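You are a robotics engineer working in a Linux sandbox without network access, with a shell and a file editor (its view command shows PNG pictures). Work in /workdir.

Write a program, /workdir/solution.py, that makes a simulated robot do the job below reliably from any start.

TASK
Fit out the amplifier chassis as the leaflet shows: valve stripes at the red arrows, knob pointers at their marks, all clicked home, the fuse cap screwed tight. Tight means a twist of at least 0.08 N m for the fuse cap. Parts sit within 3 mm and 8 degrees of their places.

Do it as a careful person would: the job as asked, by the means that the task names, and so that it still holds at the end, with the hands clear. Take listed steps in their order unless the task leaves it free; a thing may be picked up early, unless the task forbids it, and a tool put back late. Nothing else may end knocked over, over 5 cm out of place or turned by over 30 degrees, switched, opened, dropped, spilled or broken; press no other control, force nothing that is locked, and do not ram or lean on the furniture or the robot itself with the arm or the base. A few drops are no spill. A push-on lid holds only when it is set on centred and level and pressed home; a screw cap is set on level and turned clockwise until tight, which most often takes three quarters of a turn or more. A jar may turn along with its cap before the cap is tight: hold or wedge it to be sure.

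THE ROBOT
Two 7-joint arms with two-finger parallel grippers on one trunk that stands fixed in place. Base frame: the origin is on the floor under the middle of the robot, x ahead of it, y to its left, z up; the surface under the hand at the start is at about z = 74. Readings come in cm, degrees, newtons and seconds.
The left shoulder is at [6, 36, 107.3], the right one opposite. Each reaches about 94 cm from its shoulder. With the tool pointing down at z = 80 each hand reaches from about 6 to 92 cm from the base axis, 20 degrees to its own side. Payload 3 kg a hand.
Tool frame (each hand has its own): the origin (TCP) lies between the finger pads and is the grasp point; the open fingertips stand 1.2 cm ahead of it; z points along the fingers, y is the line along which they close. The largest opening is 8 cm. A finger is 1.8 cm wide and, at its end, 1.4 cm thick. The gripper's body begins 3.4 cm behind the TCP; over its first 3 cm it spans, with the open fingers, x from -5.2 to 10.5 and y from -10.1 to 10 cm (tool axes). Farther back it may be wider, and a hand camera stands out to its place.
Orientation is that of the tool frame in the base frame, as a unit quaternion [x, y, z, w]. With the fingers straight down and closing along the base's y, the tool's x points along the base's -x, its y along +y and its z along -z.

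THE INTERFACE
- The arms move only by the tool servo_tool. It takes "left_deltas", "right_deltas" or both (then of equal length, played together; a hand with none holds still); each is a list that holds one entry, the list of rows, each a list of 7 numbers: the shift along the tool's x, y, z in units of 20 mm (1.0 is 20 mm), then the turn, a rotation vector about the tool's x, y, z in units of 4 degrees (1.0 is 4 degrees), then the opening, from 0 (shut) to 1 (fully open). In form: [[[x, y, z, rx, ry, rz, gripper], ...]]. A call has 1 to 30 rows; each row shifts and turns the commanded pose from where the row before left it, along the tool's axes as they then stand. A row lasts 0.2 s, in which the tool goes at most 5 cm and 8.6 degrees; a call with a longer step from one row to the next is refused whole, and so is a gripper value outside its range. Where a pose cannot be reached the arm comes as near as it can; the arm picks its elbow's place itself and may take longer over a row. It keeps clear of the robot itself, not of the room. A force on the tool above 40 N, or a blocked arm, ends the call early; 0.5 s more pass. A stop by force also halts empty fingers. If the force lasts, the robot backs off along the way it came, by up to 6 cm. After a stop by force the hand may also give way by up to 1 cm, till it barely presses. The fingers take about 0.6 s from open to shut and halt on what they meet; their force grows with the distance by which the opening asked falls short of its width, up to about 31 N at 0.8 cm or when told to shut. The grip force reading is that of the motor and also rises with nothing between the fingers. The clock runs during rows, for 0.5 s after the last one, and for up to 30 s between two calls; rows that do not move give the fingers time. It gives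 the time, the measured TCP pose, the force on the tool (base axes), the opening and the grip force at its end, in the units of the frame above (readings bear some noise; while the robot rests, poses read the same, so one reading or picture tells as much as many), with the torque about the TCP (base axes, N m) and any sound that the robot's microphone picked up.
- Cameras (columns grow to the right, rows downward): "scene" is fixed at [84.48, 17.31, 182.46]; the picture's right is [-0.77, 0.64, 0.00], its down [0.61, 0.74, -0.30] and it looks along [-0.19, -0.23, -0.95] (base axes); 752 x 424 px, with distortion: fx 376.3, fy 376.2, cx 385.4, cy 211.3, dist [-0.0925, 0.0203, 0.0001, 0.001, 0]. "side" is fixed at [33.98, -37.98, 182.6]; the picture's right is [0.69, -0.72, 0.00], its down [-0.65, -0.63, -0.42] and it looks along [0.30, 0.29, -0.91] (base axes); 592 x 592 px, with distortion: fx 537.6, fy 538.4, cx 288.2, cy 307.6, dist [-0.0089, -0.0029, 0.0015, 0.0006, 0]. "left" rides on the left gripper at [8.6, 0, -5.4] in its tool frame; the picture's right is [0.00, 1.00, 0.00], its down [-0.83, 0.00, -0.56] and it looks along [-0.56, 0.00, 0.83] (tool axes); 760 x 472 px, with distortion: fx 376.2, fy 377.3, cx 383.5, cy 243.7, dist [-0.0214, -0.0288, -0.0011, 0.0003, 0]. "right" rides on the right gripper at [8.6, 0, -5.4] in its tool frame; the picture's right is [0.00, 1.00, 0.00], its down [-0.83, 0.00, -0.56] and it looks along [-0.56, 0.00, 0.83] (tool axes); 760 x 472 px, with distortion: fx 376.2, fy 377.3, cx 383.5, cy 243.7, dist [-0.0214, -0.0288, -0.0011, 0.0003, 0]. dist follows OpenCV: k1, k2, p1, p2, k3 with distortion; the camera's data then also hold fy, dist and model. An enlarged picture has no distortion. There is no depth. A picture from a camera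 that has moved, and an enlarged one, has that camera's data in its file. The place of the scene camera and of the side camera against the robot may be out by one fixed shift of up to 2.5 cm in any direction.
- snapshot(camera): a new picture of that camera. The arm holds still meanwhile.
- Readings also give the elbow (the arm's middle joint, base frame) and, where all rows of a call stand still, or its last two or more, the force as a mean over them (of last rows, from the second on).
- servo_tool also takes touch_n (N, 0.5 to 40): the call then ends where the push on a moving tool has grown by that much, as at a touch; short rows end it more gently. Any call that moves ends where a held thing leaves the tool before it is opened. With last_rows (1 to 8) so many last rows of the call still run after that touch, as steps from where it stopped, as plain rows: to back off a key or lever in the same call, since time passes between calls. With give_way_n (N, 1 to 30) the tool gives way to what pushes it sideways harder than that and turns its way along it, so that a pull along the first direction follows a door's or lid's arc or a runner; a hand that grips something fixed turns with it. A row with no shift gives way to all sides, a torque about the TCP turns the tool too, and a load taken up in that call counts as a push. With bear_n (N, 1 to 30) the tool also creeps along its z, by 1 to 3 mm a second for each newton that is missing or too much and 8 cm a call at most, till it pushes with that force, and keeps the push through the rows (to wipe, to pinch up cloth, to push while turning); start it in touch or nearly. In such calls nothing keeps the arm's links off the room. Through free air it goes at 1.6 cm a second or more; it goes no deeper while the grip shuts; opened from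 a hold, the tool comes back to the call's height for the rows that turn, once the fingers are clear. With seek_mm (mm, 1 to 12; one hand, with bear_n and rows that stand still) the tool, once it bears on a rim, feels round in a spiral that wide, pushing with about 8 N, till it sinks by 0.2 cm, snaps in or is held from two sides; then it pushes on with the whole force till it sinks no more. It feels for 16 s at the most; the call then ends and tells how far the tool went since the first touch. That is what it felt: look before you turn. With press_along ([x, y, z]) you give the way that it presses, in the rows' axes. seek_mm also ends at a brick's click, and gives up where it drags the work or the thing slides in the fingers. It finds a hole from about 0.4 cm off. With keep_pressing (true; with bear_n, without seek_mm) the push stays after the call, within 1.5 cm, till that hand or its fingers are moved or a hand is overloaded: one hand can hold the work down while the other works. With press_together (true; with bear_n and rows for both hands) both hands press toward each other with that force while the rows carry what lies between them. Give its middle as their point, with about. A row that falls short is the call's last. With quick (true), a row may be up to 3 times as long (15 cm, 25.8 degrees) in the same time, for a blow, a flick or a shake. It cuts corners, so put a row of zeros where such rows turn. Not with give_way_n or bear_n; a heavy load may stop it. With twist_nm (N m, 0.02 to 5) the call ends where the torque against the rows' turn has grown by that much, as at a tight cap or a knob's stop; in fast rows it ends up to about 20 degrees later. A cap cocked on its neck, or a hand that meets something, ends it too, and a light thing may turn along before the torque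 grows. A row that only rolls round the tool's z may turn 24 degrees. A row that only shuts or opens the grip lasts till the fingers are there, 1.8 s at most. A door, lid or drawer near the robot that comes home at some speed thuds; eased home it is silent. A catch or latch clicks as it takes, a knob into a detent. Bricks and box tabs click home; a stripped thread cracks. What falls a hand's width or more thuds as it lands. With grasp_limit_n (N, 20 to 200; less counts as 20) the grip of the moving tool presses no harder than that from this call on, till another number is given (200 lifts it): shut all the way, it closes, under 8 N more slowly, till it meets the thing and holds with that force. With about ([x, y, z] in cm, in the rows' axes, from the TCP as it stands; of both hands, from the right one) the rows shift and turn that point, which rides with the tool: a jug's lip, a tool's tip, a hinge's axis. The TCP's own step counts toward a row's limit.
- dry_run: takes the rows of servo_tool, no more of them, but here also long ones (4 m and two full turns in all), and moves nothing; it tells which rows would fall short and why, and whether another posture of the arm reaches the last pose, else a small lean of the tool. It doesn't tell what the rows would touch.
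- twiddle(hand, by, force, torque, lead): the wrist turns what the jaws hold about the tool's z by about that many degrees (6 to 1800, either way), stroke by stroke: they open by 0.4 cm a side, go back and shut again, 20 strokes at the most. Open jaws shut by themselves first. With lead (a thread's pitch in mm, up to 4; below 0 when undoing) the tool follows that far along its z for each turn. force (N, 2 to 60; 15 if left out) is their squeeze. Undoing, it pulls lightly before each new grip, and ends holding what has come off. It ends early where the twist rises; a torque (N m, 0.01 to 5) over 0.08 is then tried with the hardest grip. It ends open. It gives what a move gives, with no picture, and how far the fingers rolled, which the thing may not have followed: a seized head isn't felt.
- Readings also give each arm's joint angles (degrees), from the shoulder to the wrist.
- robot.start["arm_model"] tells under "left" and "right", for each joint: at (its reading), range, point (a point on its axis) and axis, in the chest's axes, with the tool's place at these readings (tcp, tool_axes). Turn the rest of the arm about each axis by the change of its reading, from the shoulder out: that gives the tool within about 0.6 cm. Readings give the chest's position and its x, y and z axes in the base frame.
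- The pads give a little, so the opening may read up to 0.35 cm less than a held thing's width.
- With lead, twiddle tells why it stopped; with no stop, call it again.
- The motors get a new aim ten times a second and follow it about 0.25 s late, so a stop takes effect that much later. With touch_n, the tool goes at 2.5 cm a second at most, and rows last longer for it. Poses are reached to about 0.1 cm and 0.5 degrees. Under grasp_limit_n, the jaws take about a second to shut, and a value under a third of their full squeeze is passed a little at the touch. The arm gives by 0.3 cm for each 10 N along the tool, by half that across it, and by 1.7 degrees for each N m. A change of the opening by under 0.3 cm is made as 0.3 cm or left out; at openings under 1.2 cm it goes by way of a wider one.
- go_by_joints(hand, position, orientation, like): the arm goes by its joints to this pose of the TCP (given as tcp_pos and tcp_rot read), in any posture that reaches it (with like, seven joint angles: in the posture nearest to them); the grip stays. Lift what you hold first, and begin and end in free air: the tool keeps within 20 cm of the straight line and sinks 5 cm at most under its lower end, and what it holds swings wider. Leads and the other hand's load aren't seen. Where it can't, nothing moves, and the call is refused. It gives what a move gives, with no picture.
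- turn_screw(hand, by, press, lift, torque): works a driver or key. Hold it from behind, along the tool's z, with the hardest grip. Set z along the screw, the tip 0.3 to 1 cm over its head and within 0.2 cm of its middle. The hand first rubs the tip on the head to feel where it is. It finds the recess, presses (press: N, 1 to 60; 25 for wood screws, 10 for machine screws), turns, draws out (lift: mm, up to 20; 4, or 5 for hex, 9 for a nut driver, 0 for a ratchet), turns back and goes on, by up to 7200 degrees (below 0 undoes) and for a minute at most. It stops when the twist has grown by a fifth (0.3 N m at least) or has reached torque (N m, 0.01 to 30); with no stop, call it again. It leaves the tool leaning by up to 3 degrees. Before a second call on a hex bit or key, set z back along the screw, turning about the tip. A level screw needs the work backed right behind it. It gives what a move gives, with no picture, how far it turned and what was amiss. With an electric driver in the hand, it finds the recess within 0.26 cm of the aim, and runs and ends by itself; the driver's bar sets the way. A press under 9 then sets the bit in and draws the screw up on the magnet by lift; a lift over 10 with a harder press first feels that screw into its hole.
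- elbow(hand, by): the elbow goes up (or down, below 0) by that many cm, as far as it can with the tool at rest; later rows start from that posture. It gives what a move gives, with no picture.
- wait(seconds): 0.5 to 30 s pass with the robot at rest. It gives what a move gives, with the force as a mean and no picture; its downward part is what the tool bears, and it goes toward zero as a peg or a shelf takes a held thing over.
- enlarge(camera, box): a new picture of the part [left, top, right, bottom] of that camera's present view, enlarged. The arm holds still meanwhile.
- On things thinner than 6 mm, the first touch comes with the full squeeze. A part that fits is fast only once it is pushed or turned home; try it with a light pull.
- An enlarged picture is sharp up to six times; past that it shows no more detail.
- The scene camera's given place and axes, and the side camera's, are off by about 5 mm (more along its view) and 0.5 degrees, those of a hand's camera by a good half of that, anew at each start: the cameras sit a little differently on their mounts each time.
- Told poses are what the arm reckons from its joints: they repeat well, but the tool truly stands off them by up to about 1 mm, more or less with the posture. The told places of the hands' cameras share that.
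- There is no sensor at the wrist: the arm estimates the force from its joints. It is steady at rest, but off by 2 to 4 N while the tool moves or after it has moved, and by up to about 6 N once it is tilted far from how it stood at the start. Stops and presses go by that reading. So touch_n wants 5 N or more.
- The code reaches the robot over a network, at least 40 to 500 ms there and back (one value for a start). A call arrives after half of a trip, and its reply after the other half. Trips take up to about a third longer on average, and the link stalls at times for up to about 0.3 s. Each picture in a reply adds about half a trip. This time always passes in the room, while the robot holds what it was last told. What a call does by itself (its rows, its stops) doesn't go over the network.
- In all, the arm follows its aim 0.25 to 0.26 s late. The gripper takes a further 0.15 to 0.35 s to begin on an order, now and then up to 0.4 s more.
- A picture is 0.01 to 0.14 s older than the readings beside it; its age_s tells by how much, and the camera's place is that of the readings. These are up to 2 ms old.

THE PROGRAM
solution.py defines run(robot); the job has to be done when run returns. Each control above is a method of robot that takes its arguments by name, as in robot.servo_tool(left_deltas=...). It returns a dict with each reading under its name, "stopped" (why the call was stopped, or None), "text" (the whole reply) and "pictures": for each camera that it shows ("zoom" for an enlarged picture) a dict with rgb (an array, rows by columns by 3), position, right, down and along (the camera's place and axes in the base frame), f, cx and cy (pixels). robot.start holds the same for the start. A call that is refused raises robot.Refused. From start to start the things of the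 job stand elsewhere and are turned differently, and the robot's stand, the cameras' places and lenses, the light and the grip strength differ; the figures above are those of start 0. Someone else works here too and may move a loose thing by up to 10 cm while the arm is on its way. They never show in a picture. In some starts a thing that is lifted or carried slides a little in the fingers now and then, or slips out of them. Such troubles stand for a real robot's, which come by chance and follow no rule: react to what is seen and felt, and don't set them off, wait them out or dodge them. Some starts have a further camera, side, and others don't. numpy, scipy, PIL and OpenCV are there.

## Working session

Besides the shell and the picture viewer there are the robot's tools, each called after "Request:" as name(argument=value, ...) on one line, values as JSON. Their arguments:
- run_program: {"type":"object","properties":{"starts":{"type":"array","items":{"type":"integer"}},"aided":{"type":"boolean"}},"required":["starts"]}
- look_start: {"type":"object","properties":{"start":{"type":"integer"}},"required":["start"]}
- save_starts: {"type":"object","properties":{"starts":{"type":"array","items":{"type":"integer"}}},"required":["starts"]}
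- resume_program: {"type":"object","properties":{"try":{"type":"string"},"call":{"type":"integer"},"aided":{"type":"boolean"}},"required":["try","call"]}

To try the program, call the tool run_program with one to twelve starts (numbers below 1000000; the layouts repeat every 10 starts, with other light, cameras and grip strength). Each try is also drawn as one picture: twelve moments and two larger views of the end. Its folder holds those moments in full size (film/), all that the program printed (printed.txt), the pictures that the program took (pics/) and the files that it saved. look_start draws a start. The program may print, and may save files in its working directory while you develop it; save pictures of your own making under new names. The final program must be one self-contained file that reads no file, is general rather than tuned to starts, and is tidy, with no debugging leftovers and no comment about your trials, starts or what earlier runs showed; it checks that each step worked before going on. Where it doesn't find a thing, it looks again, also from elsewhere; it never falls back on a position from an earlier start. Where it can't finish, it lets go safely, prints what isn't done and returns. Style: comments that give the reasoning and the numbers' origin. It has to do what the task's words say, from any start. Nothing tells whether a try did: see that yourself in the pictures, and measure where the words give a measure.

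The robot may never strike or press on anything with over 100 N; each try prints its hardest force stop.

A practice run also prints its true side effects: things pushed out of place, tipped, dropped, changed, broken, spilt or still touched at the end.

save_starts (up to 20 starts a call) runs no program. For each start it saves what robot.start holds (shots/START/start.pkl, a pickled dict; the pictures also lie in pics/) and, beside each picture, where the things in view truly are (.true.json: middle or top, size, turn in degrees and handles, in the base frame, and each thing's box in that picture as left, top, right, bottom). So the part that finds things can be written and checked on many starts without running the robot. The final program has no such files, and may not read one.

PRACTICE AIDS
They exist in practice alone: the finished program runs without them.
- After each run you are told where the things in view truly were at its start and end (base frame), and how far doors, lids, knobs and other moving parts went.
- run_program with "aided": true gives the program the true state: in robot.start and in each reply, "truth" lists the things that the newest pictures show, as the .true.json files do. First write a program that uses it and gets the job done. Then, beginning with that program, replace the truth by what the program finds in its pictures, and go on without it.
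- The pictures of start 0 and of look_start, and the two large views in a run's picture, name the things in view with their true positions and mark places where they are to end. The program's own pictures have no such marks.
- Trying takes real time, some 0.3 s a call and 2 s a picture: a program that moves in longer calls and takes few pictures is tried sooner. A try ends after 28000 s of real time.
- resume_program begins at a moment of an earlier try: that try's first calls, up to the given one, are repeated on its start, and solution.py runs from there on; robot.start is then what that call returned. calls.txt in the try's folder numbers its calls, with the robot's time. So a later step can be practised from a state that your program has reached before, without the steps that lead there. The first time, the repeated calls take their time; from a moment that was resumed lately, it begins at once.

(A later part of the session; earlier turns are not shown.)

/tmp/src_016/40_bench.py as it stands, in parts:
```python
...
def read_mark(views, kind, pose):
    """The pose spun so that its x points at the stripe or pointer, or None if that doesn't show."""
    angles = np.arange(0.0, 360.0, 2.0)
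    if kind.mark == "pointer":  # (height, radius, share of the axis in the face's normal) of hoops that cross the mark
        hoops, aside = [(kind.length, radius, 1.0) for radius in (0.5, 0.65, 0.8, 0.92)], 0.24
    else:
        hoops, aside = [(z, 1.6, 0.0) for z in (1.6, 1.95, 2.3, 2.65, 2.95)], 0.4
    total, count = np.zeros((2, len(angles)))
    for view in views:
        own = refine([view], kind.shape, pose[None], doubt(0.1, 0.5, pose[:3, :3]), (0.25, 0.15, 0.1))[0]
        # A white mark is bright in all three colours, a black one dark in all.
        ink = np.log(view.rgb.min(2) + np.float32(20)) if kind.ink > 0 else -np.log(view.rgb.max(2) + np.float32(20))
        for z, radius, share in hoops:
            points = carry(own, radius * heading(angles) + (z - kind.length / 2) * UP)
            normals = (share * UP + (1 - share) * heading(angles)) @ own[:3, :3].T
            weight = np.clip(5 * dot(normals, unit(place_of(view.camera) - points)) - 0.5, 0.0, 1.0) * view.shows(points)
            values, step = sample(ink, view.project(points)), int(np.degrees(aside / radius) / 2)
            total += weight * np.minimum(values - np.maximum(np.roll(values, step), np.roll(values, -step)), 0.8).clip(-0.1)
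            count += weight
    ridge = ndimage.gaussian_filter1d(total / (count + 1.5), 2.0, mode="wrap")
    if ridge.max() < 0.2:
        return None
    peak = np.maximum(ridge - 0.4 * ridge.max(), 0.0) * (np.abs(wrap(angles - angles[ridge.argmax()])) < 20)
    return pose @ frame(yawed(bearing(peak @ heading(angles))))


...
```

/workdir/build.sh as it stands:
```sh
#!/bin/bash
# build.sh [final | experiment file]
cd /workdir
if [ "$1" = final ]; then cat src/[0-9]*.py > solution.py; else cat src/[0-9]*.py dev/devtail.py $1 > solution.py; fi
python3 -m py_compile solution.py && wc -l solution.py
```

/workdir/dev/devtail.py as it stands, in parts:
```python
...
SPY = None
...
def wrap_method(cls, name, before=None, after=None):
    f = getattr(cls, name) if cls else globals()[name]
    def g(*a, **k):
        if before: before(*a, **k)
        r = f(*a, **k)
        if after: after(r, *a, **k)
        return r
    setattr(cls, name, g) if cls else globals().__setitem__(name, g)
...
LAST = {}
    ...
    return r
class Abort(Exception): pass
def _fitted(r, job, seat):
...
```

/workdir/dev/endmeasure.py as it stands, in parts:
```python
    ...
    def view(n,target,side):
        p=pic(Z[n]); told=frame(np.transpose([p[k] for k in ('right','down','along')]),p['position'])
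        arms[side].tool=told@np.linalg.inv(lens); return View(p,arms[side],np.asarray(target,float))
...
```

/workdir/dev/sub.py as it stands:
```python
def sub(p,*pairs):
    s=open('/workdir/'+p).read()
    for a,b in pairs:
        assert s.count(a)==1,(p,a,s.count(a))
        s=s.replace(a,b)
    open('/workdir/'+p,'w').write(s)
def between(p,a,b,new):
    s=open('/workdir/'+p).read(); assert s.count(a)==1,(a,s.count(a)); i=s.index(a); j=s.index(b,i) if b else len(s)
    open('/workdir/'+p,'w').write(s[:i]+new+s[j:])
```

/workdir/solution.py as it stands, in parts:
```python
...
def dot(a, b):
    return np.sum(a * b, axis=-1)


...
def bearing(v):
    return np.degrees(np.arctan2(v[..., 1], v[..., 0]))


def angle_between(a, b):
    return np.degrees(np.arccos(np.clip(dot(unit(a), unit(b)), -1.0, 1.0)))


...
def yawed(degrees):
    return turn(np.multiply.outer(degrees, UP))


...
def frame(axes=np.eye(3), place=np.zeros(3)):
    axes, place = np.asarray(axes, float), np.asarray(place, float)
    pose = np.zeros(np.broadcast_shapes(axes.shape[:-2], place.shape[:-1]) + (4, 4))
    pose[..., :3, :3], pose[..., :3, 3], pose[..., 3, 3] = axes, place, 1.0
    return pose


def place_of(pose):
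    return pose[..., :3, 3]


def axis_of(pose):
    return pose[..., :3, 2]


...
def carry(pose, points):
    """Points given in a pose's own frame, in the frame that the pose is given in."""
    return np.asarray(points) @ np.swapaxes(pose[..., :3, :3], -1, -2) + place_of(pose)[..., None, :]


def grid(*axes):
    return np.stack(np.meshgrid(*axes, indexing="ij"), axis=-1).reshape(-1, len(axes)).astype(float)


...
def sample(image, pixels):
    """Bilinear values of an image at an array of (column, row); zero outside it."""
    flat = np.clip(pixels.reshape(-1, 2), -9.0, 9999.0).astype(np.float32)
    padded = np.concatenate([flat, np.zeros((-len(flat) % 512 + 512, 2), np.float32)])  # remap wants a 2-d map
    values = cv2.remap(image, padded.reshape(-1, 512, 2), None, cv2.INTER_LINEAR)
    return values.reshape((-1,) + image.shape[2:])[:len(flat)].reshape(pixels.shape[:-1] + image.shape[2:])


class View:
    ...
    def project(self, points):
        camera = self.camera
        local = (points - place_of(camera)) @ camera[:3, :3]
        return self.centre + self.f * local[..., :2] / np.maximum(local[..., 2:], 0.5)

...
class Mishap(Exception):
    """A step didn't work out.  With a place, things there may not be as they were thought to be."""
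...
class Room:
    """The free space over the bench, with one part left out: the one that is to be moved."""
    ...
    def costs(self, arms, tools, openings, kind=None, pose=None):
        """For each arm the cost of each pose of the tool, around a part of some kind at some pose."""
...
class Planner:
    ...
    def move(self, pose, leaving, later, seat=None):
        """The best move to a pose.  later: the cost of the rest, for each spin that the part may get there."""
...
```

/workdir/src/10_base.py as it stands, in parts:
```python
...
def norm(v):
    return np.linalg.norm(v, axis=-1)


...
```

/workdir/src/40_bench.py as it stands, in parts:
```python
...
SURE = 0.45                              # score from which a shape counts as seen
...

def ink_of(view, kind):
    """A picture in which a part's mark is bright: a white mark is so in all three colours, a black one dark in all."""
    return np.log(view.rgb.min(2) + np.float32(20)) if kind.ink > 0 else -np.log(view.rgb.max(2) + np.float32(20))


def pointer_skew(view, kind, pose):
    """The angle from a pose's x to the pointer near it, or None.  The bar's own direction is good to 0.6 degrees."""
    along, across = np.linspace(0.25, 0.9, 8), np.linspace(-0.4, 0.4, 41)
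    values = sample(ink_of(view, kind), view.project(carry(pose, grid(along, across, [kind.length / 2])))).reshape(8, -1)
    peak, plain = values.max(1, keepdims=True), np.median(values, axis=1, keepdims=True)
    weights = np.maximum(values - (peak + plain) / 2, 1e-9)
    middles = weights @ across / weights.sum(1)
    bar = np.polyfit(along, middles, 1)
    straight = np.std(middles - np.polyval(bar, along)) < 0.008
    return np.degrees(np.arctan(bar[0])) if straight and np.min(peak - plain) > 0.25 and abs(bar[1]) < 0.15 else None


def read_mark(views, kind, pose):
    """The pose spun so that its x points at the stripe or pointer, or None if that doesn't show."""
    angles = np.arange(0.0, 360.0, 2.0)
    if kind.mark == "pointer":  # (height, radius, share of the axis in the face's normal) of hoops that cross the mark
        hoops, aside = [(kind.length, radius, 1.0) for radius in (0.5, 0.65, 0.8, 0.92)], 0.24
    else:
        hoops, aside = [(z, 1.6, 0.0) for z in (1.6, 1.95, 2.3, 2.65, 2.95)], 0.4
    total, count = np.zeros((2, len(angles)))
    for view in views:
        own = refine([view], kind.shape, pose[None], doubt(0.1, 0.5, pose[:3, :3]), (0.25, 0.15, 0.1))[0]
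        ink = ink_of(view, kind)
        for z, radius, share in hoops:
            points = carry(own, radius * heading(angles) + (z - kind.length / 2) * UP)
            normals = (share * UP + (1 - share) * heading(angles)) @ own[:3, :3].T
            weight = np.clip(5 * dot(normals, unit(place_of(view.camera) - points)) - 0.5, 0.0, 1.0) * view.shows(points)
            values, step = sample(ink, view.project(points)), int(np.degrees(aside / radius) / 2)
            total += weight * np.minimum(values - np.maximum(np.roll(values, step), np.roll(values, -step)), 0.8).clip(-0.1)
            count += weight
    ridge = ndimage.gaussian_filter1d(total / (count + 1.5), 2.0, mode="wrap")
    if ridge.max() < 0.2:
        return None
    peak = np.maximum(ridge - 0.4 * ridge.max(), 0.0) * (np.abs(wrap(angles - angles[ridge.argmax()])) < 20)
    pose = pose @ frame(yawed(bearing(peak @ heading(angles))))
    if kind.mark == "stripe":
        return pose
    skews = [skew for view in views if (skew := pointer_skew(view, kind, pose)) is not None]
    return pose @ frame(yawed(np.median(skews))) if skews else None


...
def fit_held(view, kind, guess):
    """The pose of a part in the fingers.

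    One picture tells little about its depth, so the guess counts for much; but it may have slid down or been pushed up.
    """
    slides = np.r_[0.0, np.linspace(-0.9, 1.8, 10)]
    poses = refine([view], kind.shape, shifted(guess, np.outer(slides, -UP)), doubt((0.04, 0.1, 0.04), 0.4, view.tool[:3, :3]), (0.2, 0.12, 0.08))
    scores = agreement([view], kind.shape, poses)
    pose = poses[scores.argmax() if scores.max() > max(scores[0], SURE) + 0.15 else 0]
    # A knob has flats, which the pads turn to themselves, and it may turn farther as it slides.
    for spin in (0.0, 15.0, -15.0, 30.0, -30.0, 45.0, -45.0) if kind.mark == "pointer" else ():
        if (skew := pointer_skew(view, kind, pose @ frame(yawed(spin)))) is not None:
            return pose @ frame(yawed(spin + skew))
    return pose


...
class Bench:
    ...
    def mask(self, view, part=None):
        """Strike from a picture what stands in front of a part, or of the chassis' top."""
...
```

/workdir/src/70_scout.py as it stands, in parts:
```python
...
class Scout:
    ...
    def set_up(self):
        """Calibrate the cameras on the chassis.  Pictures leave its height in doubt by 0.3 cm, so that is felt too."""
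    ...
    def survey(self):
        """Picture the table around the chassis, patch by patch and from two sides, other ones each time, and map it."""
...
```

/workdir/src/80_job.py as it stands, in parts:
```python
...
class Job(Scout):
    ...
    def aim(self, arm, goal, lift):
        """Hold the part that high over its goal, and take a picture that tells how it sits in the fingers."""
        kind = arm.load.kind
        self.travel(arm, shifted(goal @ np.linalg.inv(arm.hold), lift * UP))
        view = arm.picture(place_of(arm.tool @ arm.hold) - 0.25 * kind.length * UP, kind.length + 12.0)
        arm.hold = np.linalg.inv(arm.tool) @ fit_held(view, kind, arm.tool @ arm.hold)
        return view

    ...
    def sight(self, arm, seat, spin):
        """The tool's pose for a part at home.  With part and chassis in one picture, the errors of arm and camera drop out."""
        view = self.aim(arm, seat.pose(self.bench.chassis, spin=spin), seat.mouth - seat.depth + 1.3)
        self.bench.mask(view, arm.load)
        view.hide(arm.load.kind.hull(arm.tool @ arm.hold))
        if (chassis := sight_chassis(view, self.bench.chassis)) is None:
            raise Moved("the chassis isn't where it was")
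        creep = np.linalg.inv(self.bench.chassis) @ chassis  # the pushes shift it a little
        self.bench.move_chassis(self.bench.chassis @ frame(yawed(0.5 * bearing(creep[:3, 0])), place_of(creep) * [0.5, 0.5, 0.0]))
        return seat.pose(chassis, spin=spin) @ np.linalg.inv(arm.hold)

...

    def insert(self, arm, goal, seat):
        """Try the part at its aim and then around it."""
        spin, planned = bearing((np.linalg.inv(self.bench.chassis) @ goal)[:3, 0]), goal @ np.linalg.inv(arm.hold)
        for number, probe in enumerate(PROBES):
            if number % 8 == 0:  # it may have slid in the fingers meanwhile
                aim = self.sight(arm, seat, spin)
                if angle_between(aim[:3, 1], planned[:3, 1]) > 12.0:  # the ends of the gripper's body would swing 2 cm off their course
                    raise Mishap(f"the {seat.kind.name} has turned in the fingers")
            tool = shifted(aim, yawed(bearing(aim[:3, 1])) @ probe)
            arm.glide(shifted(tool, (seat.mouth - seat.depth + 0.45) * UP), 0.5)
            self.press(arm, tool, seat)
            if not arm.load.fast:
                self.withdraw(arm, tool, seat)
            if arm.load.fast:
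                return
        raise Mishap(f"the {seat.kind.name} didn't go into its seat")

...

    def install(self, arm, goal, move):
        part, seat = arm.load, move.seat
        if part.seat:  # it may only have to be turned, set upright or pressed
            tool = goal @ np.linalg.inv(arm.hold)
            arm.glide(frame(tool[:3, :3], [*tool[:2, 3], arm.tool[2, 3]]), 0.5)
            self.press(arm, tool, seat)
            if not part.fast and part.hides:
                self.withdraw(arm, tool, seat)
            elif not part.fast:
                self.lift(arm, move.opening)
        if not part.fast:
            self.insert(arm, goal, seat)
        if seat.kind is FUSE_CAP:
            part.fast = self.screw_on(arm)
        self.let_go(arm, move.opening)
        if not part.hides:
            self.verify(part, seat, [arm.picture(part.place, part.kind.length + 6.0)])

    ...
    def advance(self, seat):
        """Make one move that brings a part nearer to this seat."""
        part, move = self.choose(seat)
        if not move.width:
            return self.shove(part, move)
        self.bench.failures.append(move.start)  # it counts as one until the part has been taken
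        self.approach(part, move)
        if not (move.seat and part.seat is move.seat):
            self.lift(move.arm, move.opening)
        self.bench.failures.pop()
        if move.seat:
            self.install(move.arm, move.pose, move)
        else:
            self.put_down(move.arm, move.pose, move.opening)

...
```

```bash
cd /workdir && python3 - <<'E'
exec(open('/workdir/dev/sub.py').read())
s=open('src/40_bench.py').read()
a=s.index('def ink_of(view, kind):'); b=s.index('def read_mark(')
s=s[:a]+'''def pointer_skew(view, kind, pose):
    """The angle from a pose's x to a knob's pointer within 45 degrees of it, or None.

    Glare can turn the bar from light to dark, so it is told by its two edges: opposite slopes about 0.24 cm apart.
    """
    angles = np.arange(-45.0, 45.1, 1.0)
    points = carry(pose @ frame(yawed(angles)), grid(np.linspace(0.0, 1.0, 11), np.linspace(-0.6, 0.6, 61), [kind.length / 2]))
    profiles = np.log(sample(view.rgb, view.project(points)) + 20.0).reshape(len(angles), 11, 61, 3).mean(1)
    slopes = profiles[:, 2:] - profiles[:, :-2]
    bars = np.max([-dot(slopes[:, apart:], slopes[:, :-apart]).min(1) for apart in range(9, 16)], axis=0)
    if bars.max() < 0.04 or angle_between(axis_of(pose), place_of(view.camera) - place_of(pose)) > 70.0:
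        return None
    peak = np.maximum(bars - 0.7 * bars.max(), 0.0) * (np.abs(angles - angles[bars.argmax()]) < 10.0)
    return peak @ angles / peak.sum()


'''+s[b:]
open('src/40_bench.py','w').write(s)
sub('src/40_bench.py',
 ('''        ink = ink_of(view, kind)
''','''        # A white mark is bright in all three colours, a black one dark in all.
        ink = kind.ink * np.log((view.rgb.min(2) if kind.ink > 0 else view.rgb.max(2)) + np.float32(20))
'''),
 ('''if (skew := pointer_skew(view, kind, pose)) is not None]
''','''if (skew := pointer_skew(view, kind, pose)) is not None and abs(skew) < 12.0]
'''),
 ('''    pose = poses[scores.argmax() if scores.max() > max(scores[0], SURE) + 0.15 else 0]
    # A knob has flats, which the pads turn to themselves, and it may turn farther as it slides.
    for spin in (0.0, 15.0, -15.0, 30.0, -30.0, 45.0, -45.0) if kind.mark == "pointer" else ():
        if (skew := pointer_skew(view, kind, pose @ frame(yawed(spin)))) is not None:
            return pose @ frame(yawed(spin + skew))
    return pose
''','''    return poses[scores.argmax() if scores.max() > max(scores[0], SURE) + 0.15 else 0]
'''))
sub('src/80_job.py',
 ('''        self.bench.mask(view, arm.load)
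''','''        if seat.kind.mark == "pointer":  # a knob has flats, which the pads turn to themselves
            arm.hold = arm.hold @ frame(yawed(pointer_skew(view, seat.kind, arm.tool @ arm.hold) or 0.0))
        self.bench.mask(view, arm.load)
'''),
 ('''    def insert(self, arm, goal, seat):
        """Try the part at its aim and then around it."""
        spin, planned = bearing((np.linalg.inv(self.bench.chassis) @ goal)[:3, 0]), goal @ np.linalg.inv(arm.hold)
''','''    def insert(self, arm, move):
        """Try the part at its aim and then around it."""
        seat, spin = move.seat, bearing((np.linalg.inv(self.bench.chassis) @ move.pose)[:3, 0])
'''),
 ('''                if angle_between(aim[:3, 1], planned[:3, 1]) > 12.0:  # the ends of the gripper's body would swing 2 cm off their course
                    raise Mishap(f"the {seat.kind.name} has turned in the fingers")
''','''                if angle_between(aim[:3, 1], move.end[:3, 1]) > 8.0 and np.isinf(Room(self.bench, arm.load).costs([arm], aim, move.opening)):
                    raise Mishap(f"the {seat.kind.name} has turned so far in the fingers that the hand has no room")
'''),
 ('''    def install(self, arm, goal, move):''','''    def install(self, arm, move):'''),
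 ('''            tool = goal @ np.linalg.inv(arm.hold)
''','''            tool = move.pose @ np.linalg.inv(arm.hold)
'''),
 ('''self.insert(arm, goal, seat)''','''self.insert(arm, move)'''),
 ('''self.install(move.arm, move.pose, move)''','''self.install(move.arm, move)'''))
s=open('dev/devtail.py').read()
s=s.replace("class Abort(Exception)","wrap_method(None, 'pointer_skew', after=lambda r, view, kind, pose: view.arm.load and print(f'  pointer #{SPY.n} skew', r and round(r, 1)))\nclass Abort(Exception)")
open('dev/devtail.py','w').write(s)
E
grep -n "install\|insert(" dev/devtail.py; grep -n "def install" -A22 src/80_job.py; ./build.sh; python3 -m pyflakes solution.py 2>/dev/null | head
```

```text
168:    def install(self, arm, move):
169-        part, seat = arm.load, move.seat
170-        if part.seat:  # it may only have to be turned, set upright or pressed
171-            tool = move.pose @ np.linalg.inv(arm.hold)
172-            arm.glide(frame(tool[:3, :3], [*tool[:2, 3], arm.tool[2, 3]]), 0.5)
173-            self.press(arm, tool, seat)
174-            if not part.fast and part.hides:
175-                self.withdraw(arm, tool, seat)
176-            elif not part.fast:
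177-                self.lift(arm, move.opening)
178-        if not part.fast:
179-            self.insert(arm, move)
180-        if seat.kind is FUSE_CAP:
181-            part.fast = self.screw_on(arm)
182-        self.let_go(arm, move.opening)
183-        if not part.hides:
184-            self.verify(part, seat, [arm.picture(part.place, part.kind.length + 6.0)])
185-
186-    def verify(self, part, seat, views=()):
187-        """Look at a part that has been fitted.  Rework is a risk, so a fault has to show twice.
188-
189-        In between the chassis is sighted anew: a part that clings to an opening finger drags it along.
190-        """
2229 solution.py
```

```bash
cd /workdir && cat > dev/x_vantage.py <<'E'

def experiment(robot):
    job = LAST['job'] = Job(robot)
    job.set_up()
    lists = []
    for _ in range(3):
        job.bench.parts = []
        job.survey()
        lists.append(job.bench.parts)
        print('SURVEY', len(job.bench.parts), 'holders', len(job.bench.holders), 'leaflet', job.bench.leaflet is not None and job.bench.leaflet[0], 'bare', job.bench.bare.sum(), 'mat', (job.bench.ground > job.bench.table + 0.1).sum(),
              'unlike first:', [(p.kind.name, p.place) for p in job.bench.parts if min((norm(p.place - q.place) for q in lists[0] if q.kind is p.kind), default=9) > 0.6])
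E
./build.sh dev/x_vantage.py
```

```text
2240 solution.py
```

Request:
run_program(starts=[2,13,18], aided=true)

```text
start 2: the program ran to its end; ended at 555 s after 222 calls; force stops 0; side effects: none; picture: runs/036_start2/film.png
truly, at the start (base frame, cm): amplifier chassis middle [71.5, -1.0, 80.1], turned -90.0 degrees; glass fuse middle [71.0, -40.0, 76.4], turned -90.0 degrees; small valve middle [71.0, 36.0, 78.1], turned -90.0 degrees; screening can middle [75.6, -28.9, 76.2], turned 172.0 degrees; small valve middle [71.0, 29.0, 78.1], turned -90.0 degrees; screening can middle [85.4, -28.3, 76.2], turned 10.0 degrees; small valve middle [62.7, 24.9, 75.8], turned 131.0 degrees; screening can middle [81.5, -38.0, 78.0], turned -90.0 degrees; output valve middle [80.0, 29.0, 79.7], turned -65.0 degrees; output valve middle [71.8, 21.6, 77.5], turned 107.0 degrees; rectifier valve middle [80.0, 36.0, 78.9], turned -55.0 degrees; filter capacitor middle [52.3, -21.1, 75.7], turned 121.0 degrees; filter capacitor middle [66.6, -21.2, 76.6], turned 93.0 degrees; red pointer knob middle [53.3, -33.5, 75.1], turned 96.0 degrees; blue pointer knob middle [56.3, 19.8, 75.7], turned 50.0 degrees; green pointer knob middle [60.7, 33.8, 75.7], turned 27.0 degrees
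truly, at the end (base frame, cm): amplifier chassis middle [71.5, -1.0, 80.1], turned -90.0 degrees; glass fuse middle [71.0, -40.0, 76.4], turned -90.0 degrees; small valve middle [71.0, 36.0, 78.1], turned -90.0 degrees; screening can middle [75.6, -28.9, 76.2], turned 172.0 degrees; small valve middle [71.0, 29.0, 78.1], turned -90.0 degrees; screening can middle [85.4, -28.3, 76.2], turned 10.0 degrees; small valve middle [62.7, 24.9, 75.8], turned 131.0 degrees; screening can middle [81.5, -38.0, 78.0], turned -90.0 degrees; output valve middle [80.0, 29.0, 79.7], turned -65.0 degrees; output valve middle [71.8, 21.6, 77.5], turned 107.0 degrees; rectifier valve middle [80.0, 36.0, 78.9], turned -55.0 degrees; filter capacitor middle [52.3, -21.1, 75.7], turned 121.0 degrees; filter capacitor middle [66.6, -21.2, 76.6], turned 93.0 degrees; red pointer knob middle [53.3, -33.5, 75.1], turned 96.0 degrees; blue pointer knob middle [56.3, 19.8, 75.7], turned 50.0 degrees; green pointer knob middle [60.7, 33.8, 75.7], turned 27.0 degrees
, -11.5]
    #191 t=494 l {'hand': 'left', 'position': [37.99, 48.0, 107.31], 'orientation': [0.0, 1.0, 0.0, 0.0], 'like': [6.6, -10.1, 5.8, 124.2, 1.1, 65.9, 11.7]} p=[37.99, 48.01, 107.3] F=[0.2, -0.4, 0.5] o=8.0 g=0.0
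found 18 #222 t=555 real=418 chassis [71.49 -1.07 79.3 ] tilt 0.0/-159 spin -0.0 holders 3
      rectifier valve [79.99 35.9  78.89] tilt 0.0/76 spin 0.0 | truth rectifier valve [80.0, 36.0, 78.9] tilt 0 yaw -55.0
      output valve [79.98 28.9  79.69] tilt 0.0/-145 spin 0.0 | truth output valve [80.0, 29.0, 79.7] tilt 0 yaw -65.0
      small valve [70.95 35.9  78.14] tilt 0.0/-155 spin 179.1 | truth small valve [71.0, 36.0, 78.1] tilt 0 yaw -90.0
      small valve [70.93 28.92 78.15] tilt 0.0/-106 spin 179.1 | truth small valve [71.0, 29.0, 78.1] tilt 0 yaw -90.0
      fuse [ 70.97 -40.08  76.39] tilt 0.0/-154 spin -0.1 | truth glass fuse [71.0, -40.0, 76.4] tilt 0 yaw -90.0
      filter capacitor [ 52.27 -21.21  75.7 ] tilt 90.0/-141 spin -50.5 | truth filter capacitor [52.3, -21.1, 75.7] tilt 90 yaw 121.0
      output valve [71.8  21.57 77.55] tilt 91.6/-175 spin 177.1 | truth output valve [71.8, 21.6, 77.5] tilt 92 yaw 107.0
      filter capacitor [ 66.5  -21.27  76.54] tilt 89.3/-177 spin -4.7 | truth filter capacitor [66.6, -21.2, 76.6] tilt 90 yaw 93.0
      screening can [ 81.45 -38.06  78.05] tilt 0.0/103 spin -0.0 | truth screening can [81.5, -38.0, 78.0] tilt 0 yaw -90.0
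      screening can [ 75.57 -28.88  76.18] tilt 89.7/83 spin -7.3 | truth screening can [75.6, -28.9, 76.2] tilt 90 yaw 172.0
      screening can [ 85.34 -28.31  76.17] tilt 90.0/-80 spin 10.3 | truth screening can [85.4, -28.3, 76.2] tilt 90 yaw 10.0
      small valve [62.74 24.9  75.8 ] tilt 90.1/-139 spin -49.5 | truth small valve [62.7, 24.9, 75.8] tilt 90 yaw 131.0
      white knob [45.26 28.39 74.9 ] tilt 0.0/105 spin 0.0 
      fuse cap [ 65.17 -50.47  75.07] tilt 0.0/-33 spin -0.1 
      green knob [60.65 33.71 75.7 ] tilt 0.0/-176 spin 0.1 | truth green pointer knob [60.7, 33.8, 75.7] tilt 0 yaw 27.0
      blue knob [56.27 19.73 75.7 ] tilt 0.0/153 spin 0.1 | truth blue pointer knob [56.3, 19.8, 75.7] tilt 0 yaw 50.0
      yellow knob [ 54.64 -27.38  75.3 ] tilt 27.6/178 spin 0.5 
      red knob [ 53.29 -33.57  75.12] tilt 89.4/-174 spin -7.5 | truth red pointer knob [53.3, -33.5, 75.1] tilt 90 yaw 96.0
SURVEY 18 holders 3 leaflet [ 89.74 -56.21  75.21] bare 212284 mat 70401 unlike first: []
RESULT ------------------ troubles 0 t=555 real=418 calls=222

start 13: the program ran to its end; ended at 529 s after 223 calls; force stops 0; side effects: none; picture: runs/036_start13/film.png
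truly, at the start (base frame, cm): amplifier chassis middle [76.5, -1.0, 80.1], turned -90.0 degrees; glass fuse middle [76.0, -40.0, 76.4], turned -90.0 degrees; small valve middle [76.0, 36.0, 78.1], turned -90.0 degrees; screening can middle [80.9, -26.2, 76.2], turned -21.0 degrees; small valve middle [76.0, 29.0, 78.1], turned -90.0 degrees; screening can middle [86.5, -31.0, 78.0], turned -90.0 degrees; small valve middle [80.2, 24.5, 75.8], turned 89.0 degrees; screening can middle [86.5, -38.0, 78.0], turned -90.0 degrees; output valve middle [85.0, 29.0, 79.7], turned -65.0 degrees; output valve middle [89.8, 23.1, 76.3], turned -87.0 degrees; rectifier valve middle [85.0, 36.0, 78.9], turned -55.0 degrees; filter capacitor middle [73.3, -23.5, 76.5], turned 49.0 degrees; filter capacitor middle [67.4, -24.1, 76.5], turned -5.0 degrees; red pointer knob middle [68.9, -36.7, 75.7], turned 161.0 degrees; blue pointer knob middle [67.0, 22.0, 75.7], turned -115.0 degrees; green pointer knob middle [65.3, 39.3, 75.7], turned -107.0 degrees
truly, at the end (base frame, cm): amplifier chassis middle [76.5, -1.0, 80.1], turned -90.0 degrees; glass fuse middle [76.0, -40.0, 76.4], turned -90.0 degrees; small valve middle [76.0, 36.0, 78.1], turned -90.0 degrees; screening can middle [80.9, -26.6, 76.1], turned -90.0 degrees; small valve middle [76.0, 29.0, 78.1], turned -90.0 degrees; screening can middle [86.5, -31.0, 78.0], turned -90.0 degrees; small valve middle [80.5, 24.5, 75.8], turned -1.0 degrees; screening can middle [86.5, -38.0, 78.0], turned -90.0 degrees; output valve middle [85.0, 29.0, 79.7], turned -65.0 degrees; output valve middle [89.5, 23.1, 76.3], turned -166.0 degrees; rectifier valve middle [85.0, 36.0, 78.9], turned -55.0 degrees; filter capacitor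 middle [73.3, -23.4, 76.6], turned 96.0 degrees; filter capacitor middle [67.5, -24.2, 76.6], turned -10.0 degrees; red pointer knob middle [68.9, -36.7, 75.7], turned 161.0 degrees; blue pointer knob middle [67.0, 22.0, 75.7], turned -115.0 degrees; green pointer knob middle [65.3, 39.3, 75.7], turned -107.0 degrees
0/90 spin -0.0 
      blue knob [67.11 22.02 75.7 ] tilt 0.0/-37 spin -0.0 | truth blue pointer knob [67.0, 22.0, 75.7] tilt 0 yaw -115.0
SURVEY 18 holders 3 leaflet [ 93.36 -53.96  74.61] bare 213604 mat 70400 unlike first: []
found 18 #223 t=528 real=420 chassis [76.58 -0.99 79.3 ] tilt 0.0/-172 spin 0.0 holders 3
      rectifier valve [85.06 36.01 78.89] tilt 0.0/128 spin 0.0 | truth rectifier valve [85.0, 36.0, 78.9] tilt 0 yaw -55.0
      output valve [85.06 29.01 79.69] tilt 0.0/-134 spin 0.0 | truth output valve [85.0, 29.0, 79.7] tilt 0 yaw -65.0
      small valve [76.02 29.03 78.15] tilt 0.0/149 spin 0.0 | truth small valve [76.0, 29.0, 78.1] tilt 0 yaw -90.0
      small valve [76.03 36.01 78.15] tilt 0.0/175 spin 0.0 | truth small valve [76.0, 36.0, 78.1] tilt 0 yaw -90.0
      fuse [ 76.08 -39.97  76.39] tilt 0.0/-130 spin 179.9 | truth glass fuse [76.0, -40.0, 76.4] tilt 0 yaw -90.0
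      filter capacitor [ 73.3  -23.35  76.52] tilt 89.6/-173 spin -81.4 | truth filter capacitor [73.3, -23.4, 76.6] tilt 90 yaw 96.0
      output valve [89.57 23.15 76.35] tilt 91.9/-87 spin 3.4 | truth output valve [89.5, 23.1, 76.3] tilt 92 yaw -166.0
      screening can [ 86.54 -37.96  78.05] tilt 0.0/159 spin 0.0 | truth screening can [86.5, -38.0, 78.0] tilt 0 yaw -90.0
      screening can [ 86.55 -30.98  78.05] tilt 0.0/-171 spin 0.0 | truth screening can [86.5, -31.0, 78.0] tilt 0 yaw -90.0
      filter capacitor [ 67.62 -24.17  76.51] tilt 89.8/-100 spin -10.2 | truth filter capacitor [67.5, -24.2, 76.6] tilt 90 yaw -10.0
      screening can [ 80.97 -26.55  76.12] tilt 89.5/-179 spin 0.6 | truth screening can [80.9, -26.6, 76.1] tilt 90 yaw -90.0
      small valve [80.62 24.56 75.76] tilt 90.1/-91 spin -1.2 | truth small valve [80.5, 24.5, 75.8] tilt 90 yaw -1.0
      yellow knob [ 54.3  -26.53  74.9 ] tilt 0.0/-177 spin 0.1 
      red knob [ 68.97 -36.67  75.7 ] tilt 0.0/125 spin 0.0 | truth red pointer knob [68.9, -36.7, 75.7] tilt 0 yaw 161.0
      white knob [66.25 26.21 75.7 ] tilt 0.0/172 spin 0.2 
      green knob [65.33 39.3  75.7 ] tilt 0.0/-139 spin -0.0 | truth green pointer knob [65.3, 39.3, 75.7] tilt 0 yaw -107.0
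      blue knob [67.06 22.01 75.7 ] tilt 0.0/-154 spin 0.0 | truth blue pointer knob [67.0, 22.0, 75.7] tilt 0 yaw -115.0
      fuse cap [ 62.56 -43.65  75.88] tilt 0.0/-66 spin -0.0 
SURVEY 18 holders 3 leaflet [ 93.33 -53.93  74.66] bare 201188 mat 70400 unlike first: []
RESULT ------------------ troubles 0 t=528 real=420 calls=223

start 18: the program ran to its end; ended at 505 s after 218 calls; force stops 0; side effects: none; picture: runs/036_start18/film.png
truly, at the start (base frame, cm): amplifier chassis middle [71.5, -6.0, 80.1], turned -90.0 degrees; glass fuse middle [71.0, -45.0, 76.4], turned -90.0 degrees; small valve middle [71.0, 31.0, 78.1], turned -90.0 degrees; screening can middle [83.1, -29.0, 76.2], turned -179.0 degrees; small valve middle [71.0, 24.0, 78.1], turned -90.0 degrees; screening can middle [76.9, -31.5, 76.2], turned 39.0 degrees; small valve middle [71.2, 11.7, 75.8], turned -107.0 degrees; screening can middle [81.5, -43.0, 78.0], turned -90.0 degrees; output valve middle [80.0, 24.0, 79.7], turned -65.0 degrees; output valve middle [80.0, 17.0, 79.7], turned -110.0 degrees; rectifier valve middle [80.0, 31.0, 78.9], turned -55.0 degrees; filter capacitor middle [71.8, -25.6, 76.6], turned 3.0 degrees; filter capacitor middle [65.6, -30.3, 76.6], turned 12.0 degrees; red pointer knob middle [64.3, -40.1, 75.7], turned 166.0 degrees; blue pointer knob middle [60.3, 15.7, 75.7], turned 28.0 degrees; green pointer knob middle [51.1, 31.8, 74.9], turned -2.0 degrees
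truly, at the end (base frame, cm): amplifier chassis middle [71.5, -6.0, 80.1], turned -90.0 degrees; glass fuse middle [71.0, -45.0, 76.4], turned -90.0 degrees; small valve middle [71.0, 31.0, 78.1], turned -90.0 degrees; screening can middle [83.1, -29.0, 76.2], turned -179.0 degrees; small valve middle [71.0, 24.0, 78.1], turned -90.0 degrees; screening can middle [76.9, -31.5, 76.2], turned 39.0 degrees; small valve middle [71.2, 11.7, 75.8], turned -107.0 degrees; screening can middle [81.5, -43.0, 78.0], turned -90.0 degrees; output valve middle [80.0, 24.0, 79.7], turned -65.0 degrees; output valve middle [80.0, 17.0, 79.7], turned -110.0 degrees; rectifier valve middle [80.0, 31.0, 78.9], turned -55.0 degrees; filter capacitor middle [71.8, -25.6, 76.6], turned 3.0 degrees; filter capacitor middle [65.6, -30.3, 76.6], turned 12.0 degrees; red pointer knob middle [64.3, -40.1, 75.7], turned 166.0 degrees; blue pointer knob middle [60.3, 15.7, 75.7], turned 28.0 degrees; green pointer knob middle [51.1, 31.8, 74.9], turned -2.0 degrees
ition': [38.0, -47.99, 107.32], 'orientation': [0.0, 1.0, 0.0, 0.0], 'like': [9.3, -16.5, 9.6, 130.2, 2.9, 66.1, 17.3]} p=[38.03, -48.01, 107.31] F=[-0.7, 1.2, -0.8] o=8.0 g=0.0
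found 18 #218 t=504 real=364 chassis [71.47 -5.94 79.32] tilt 0.0/-44 spin -0.1 holders 3
      output valve [79.93 17.1  79.71] tilt 0.0/121 spin -0.0 | truth output valve [80.0, 17.0, 79.7] tilt 0 yaw -110.0
      rectifier valve [79.94 31.08 78.91] tilt 0.0/-20 spin -0.0 | truth rectifier valve [80.0, 31.0, 78.9] tilt 0 yaw -55.0
      output valve [79.93 24.08 79.71] tilt 0.0/-153 spin -0.0 | truth output valve [80.0, 24.0, 79.7] tilt 0 yaw -65.0
      small valve [70.93 31.08 78.16] tilt 0.0/-147 spin 180.0 | truth small valve [71.0, 31.0, 78.1] tilt 0 yaw -90.0
      small valve [70.91 24.1  78.16] tilt 0.0/-82 spin 180.0 | truth small valve [71.0, 24.0, 78.1] tilt 0 yaw -90.0
      fuse [ 70.91 -44.95  76.4 ] tilt 0.0/-156 spin -179.9 | truth glass fuse [71.0, -45.0, 76.4] tilt 0 yaw -90.0
      screening can [ 81.41 -42.92  78.06] tilt 0.0/88 spin -0.0 | truth screening can [81.5, -43.0, 78.0] tilt 0 yaw -90.0
      screening can [ 82.99 -28.95  76.21] tilt 89.9/91 spin 0.8 | truth screening can [83.1, -29.0, 76.2] tilt 90 yaw -179.0
      screening can [ 76.85 -31.43  76.2 ] tilt 91.0/-51 spin 40.4 | truth screening can [76.9, -31.5, 76.2] tilt 90 yaw 39.0
      filter capacitor [ 71.75 -25.56  76.57] tilt 90.0/-87 spin 2.6 | truth filter capacitor [71.8, -25.6, 76.6] tilt 90 yaw 3.0
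      small valve [71.21 11.77 75.81] tilt 90.5/163 spin -139.1 | truth small valve [71.2, 11.7, 75.8] tilt 90 yaw -107.0
      filter capacitor [ 65.5  -30.22  76.57] tilt 90.6/102 spin 12.3 | truth filter capacitor [65.6, -30.3, 76.6] tilt 90 yaw 12.0
      fuse cap [ 64.42 -48.97  75.9 ] tilt 0.0/-68 spin 0.0 
      white knob [54.4  19.87 75.3 ] tilt 23.7/-179 spin -0.1 
      yellow knob [ 52.14 -31.35  74.92] tilt 0.0/-151 spin -0.1 
      red knob [ 64.23 -40.04  75.72] tilt 0.0/75 spin 0.1 | truth red pointer knob [64.3, -40.1, 75.7] tilt 0 yaw 166.0
      blue knob [60.23 15.78 75.72] tilt 0.0/-166 spin -0.1 | truth blue pointer knob [60.3, 15.7, 75.7] tilt 0 yaw 28.0
      green knob [51.03 31.87 74.92] tilt 0.0/-5 spin 0.1 | truth green pointer knob [51.1, 31.8, 74.9] tilt 0 yaw -2.0
SURVEY 18 holders 3 leaflet [ 88.15 -58.9   74.69] bare 209220 mat 70400 unlike first: [('screening can', array([ 76.85, -31.43,  76.2 ]))]
RESULT ------------------ troubles 0 t=504 real=364 calls=218
```

```bash
cd /workdir; grep -h -E "SURVEY|RESULT|Trace|Error" runs/036_start*/printed.txt | cut -c1-400
```

```text
SURVEY 18 holders 3 leaflet [ 93.33 -53.93  74.66] bare 205188 mat 70400 unlike first: []
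SURVEY 18 holders 3 leaflet [ 93.36 -53.96  74.61] bare 213604 mat 70400 unlike first: []
SURVEY 18 holders 3 leaflet [ 93.33 -53.93  74.66] bare 201188 mat 70400 unlike first: []
RESULT ------------------ troubles 0 t=528 real=420 calls=223
SURVEY 18 holders 3 leaflet [ 88.18 -58.91  74.65] bare 217628 mat 70400 unlike first: []
SURVEY 18 holders 3 leaflet [ 88.2  -58.93  74.58] bare 224844 mat 70400 unlike first: [('screening can', array([ 76.89, -31.44,  76.17]))]
SURVEY 18 holders 3 leaflet [ 88.15 -58.9   74.69] bare 209220 mat 70400 unlike first: [('screening can', array([ 76.85, -31.43,  76.2 ]))]
RESULT ------------------ troubles 0 t=504 real=364 calls=218
SURVEY 18 holders 3 leaflet [ 89.76 -56.21  75.31] bare 216404 mat 70400 unlike first: []
SURVEY 18 holders 3 leaflet [ 89.75 -56.21  75.17] bare 223376 mat 70400 unlike first: []
SURVEY 18 holders 3 leaflet [ 89.74 -56.21  75.21] bare 212284 mat 70401 unlike first: []
RESULT ------------------ troubles 0 t=555 real=418 calls=222
```

```bash
cd /workdir && ls && ls src keep dev && wc -l src/*.py && cat build.sh && head -c 3500 runs/036_start18/printed.txt
```

```text
__pycache__
build.sh
dev
keep
pics
runs
shots
solution.py
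src
start0
tools_show.py
dev:
arm0.py
base.py
brief.sh
cal0.py
cap_t.py
ch.pkl
ch2.pkl
ch3.pkl
collect.py
data.py
devtail.py
endcheck.py
endmeasure.py
ends.py
env.py
exp_drag.py
exp_end.py
exp_tip.py
h1.py
h2.py
h3.py
held_t.py
inst.pkl
io_.py
log.sh
look.py
m_ch.py
m_ch2.py
m_ch3.py
m_f.py
m_p.py
mc.py
meas.py
mont.py
p3.py
p4.py
plan_t.py
probes.py
prof.py
prof2.py
prof3.py
ptr.py
ptr2.py
replay.py
runpics.py
show.py
sub.py
t.py
t2.py
t3.py
timeline.py
trials.sh
world0.pkl
world1.pkl
world11.pkl
world14.pkl
world17.pkl
world2.pkl
world3.pkl
world4.pkl
world5.pkl
world6.pkl
world7.pkl
world8.pkl
world9.pkl
wp.py
x_nip.py
x_nip2.py
x_nip3.py
x_press.py
x_reach.py
x_vantage.py

keep:
src_021
src_030
src_031
src_033
src_034

src:
10_base.py
20_shapes.py
25_things.py
30_view.py
40_bench.py
50_arm.py
60_plan.py
70_scout.py
80_job.py
   109 src/10_base.py
   126 src/20_shapes.py
   156 src/25_things.py
   240 src/30_view.py
   458 src/40_bench.py
   215 src/50_arm.py
   313 src/60_plan.py
   166 src/70_scout.py
   323 src/80_job.py
  2106 total
#!/bin/bash
# build.sh [final | experiment file]
cd /workdir
if [ "$1" = final ]; then cat src/[0-9]*.py > solution.py; else cat src/[0-9]*.py dev/devtail.py $1 > solution.py; fi
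python3 -m py_compile solution.py && wc -l solution.py
  locate #0 from [68.   0.  79.3] tilt 0.0/0 spin 0.0
  outline #3 score 0.83 [71.82 -6.15 78.7 ] tilt 0.0/60 spin -0.0
  chassis #21 n 311 (array([0.03, 0.02, 0.03]), 0.89)
  chassis #21 n 363 (array([-0.03,  0.04, -0.  ]), 0.89)
  chassis #21 n 391 (array([-0.03,  0.02, -0.04]), 0.88)
  chassis #21 n 360 (array([ 0.04,  0.14, -0.  ]), 0.88)
  chassis #21 n 414 (array([ 0.01, -0.01,  0.05]), 0.85)
  chassis #21 n 298 (array([-0.01, -0.01,  0.  ]), 0.89)
  chassis #21 n 336 (array([-0.02,  0.01, -0.  ]), 0.88)
  chassis #21 n 221 (array([ 0.01, -0.01, -0.02]), 0.88)
  located #21 [71.47 -5.94 79.33] tilt 0.0/15 spin -0.1 | truth amplifier chassis [71.5, -6.0, 80.1] tilt 0 yaw -90.0
    #23 t=64 r {'touch_n': 5.0} p=[67.59, -2.35, 80.67] F=[-1.3, 1.0, -1.0] o=0.0 g=27.6 stopped in row 17 (right hand): the force on the tool changed by as much as was asked; the commanded pose now lies on the row's line, as far along as the tool got
  set up #25 [71.47 -5.94 79.32] tilt 0.0/-44 spin -0.1 [array([ 0.07,  0.1 , -0.33]), array([-0.11,  0.17,  0.53])] [array([ 0.05, -0.07,  0.11]), array([ 0.24, -0.  , -0.03])]
found 18 #86 t=184 real=142 chassis [71.47 -5.94 79.32] tilt 0.0/-44 spin -0.1 holders 3
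      rectifier valve [79.95 31.08 78.89] tilt 0.0/41 spin -0.0 | truth rectifier valve [80.0, 31.0, 78.9] tilt 0 yaw -55.0
      output valve [79.95 17.08 79.69] tilt 0.0/121 spin -0.0 | truth output valve [80.0, 17.0, 79.7] tilt 0 yaw -110.0
      output valve [79.95 24.07 79.69] tilt 0.0/162 spin -0.0 | truth output valve [80.0, 24.0, 79.7] tilt 0 yaw -65.0
      small valve [70.9  24.07 78.15] tilt 0.0/-46 spin 179.9 | truth small valve [71.0, 24.0, 78.1] tilt 0 yaw -90.0
      small valve [70.92 31.07 78.14] tilt 0.0/84 spin 179.9 | truth small valve [71.0, 31.0, 78.1] tilt 0 yaw -90.0
      fuse [ 70.92 -44.94  76.39] tilt 0.0/-154 spin -0.1 | truth glass fuse [71.0, -45.0, 76.4] tilt 0 yaw -90.0
      filter capacitor [ 71.75 -25.57  76.55] tilt 90.0/-88 spin 2.5 | truth filter capacitor [71.8, -25.6, 76.6] tilt 90 yaw 3.0
      screening can [ 81.42 -42.94  78.06] tilt 0.0/52 spin -0.0 | truth screening can [81.5, -43.0, 78.0] tilt 0 yaw -90.0
      filter capacitor [ 65.5  -30.22  76.55] tilt 90.0/102 spin 12.1 | truth filter capacitor [65.6, -30.3, 76.6] tilt 90 yaw 12.0
      screening can [ 83.   -28.96  76.21] tilt 89.6/91 spin 0.9 | truth screening can [83.1, -29.0, 76.2] tilt 90 yaw -179.0
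      small valve [71.2  11.74 75.79] tilt 90.3/163 spin 73.1 | truth small valve [71.2, 11.7, 75.8] tilt 90 yaw -107.0
      screening can [81.01 10.32 75.32] tilt 89.5/-90 spin -0.4 
      white knob [54.42 19.93 75.33] tilt 24.4/-168 spin -1.4 
      fuse cap [ 64.42 -48.95  75.9 ] tilt 0.0/32 spin -0.0 
      blue knob [60.24 15.79 75.72] tilt 0.0/147 spin 0.0 | truth blue pointer knob [60.3, 15.7, 75.7] tilt 0 yaw 28.0
      yellow knob [ 52.15 -31.37  74.92] tilt 0.0/-162 spin -0.2 
      red knob [ 64.22 -40.05  75.72] tilt 0.0/133 spin 0.0 | truth red pointer knob [64.3, -40.1, 75.7] tilt 0 yaw 166.0
      green knob [51.03 31.86 74.92] tilt 0.0/-72 spin -0.0 | truth green pointer knob [51.1, 31.8, 74.9] tilt 0 yaw -2.0
SURVEY 18 holders 3 leaflet [ 88.18 -58.91  74.65] bare 217628 mat 70400 unlike first: []
  unwind #86 left [-99.2, -38.8, 102.1, 87.8, 39.4, 82.4, -28.5]
    #88 t=219 l {'hand': 'left', 'position': [38.0, 48.01, 107.32], 'orientation': [0.0, 1.0, 0.0, 0.0], 'like': [15.1, -8.7, 5.2, 133.1, 1.0, 55.6, 19.6]} p=[37.98, 48.03, 
```

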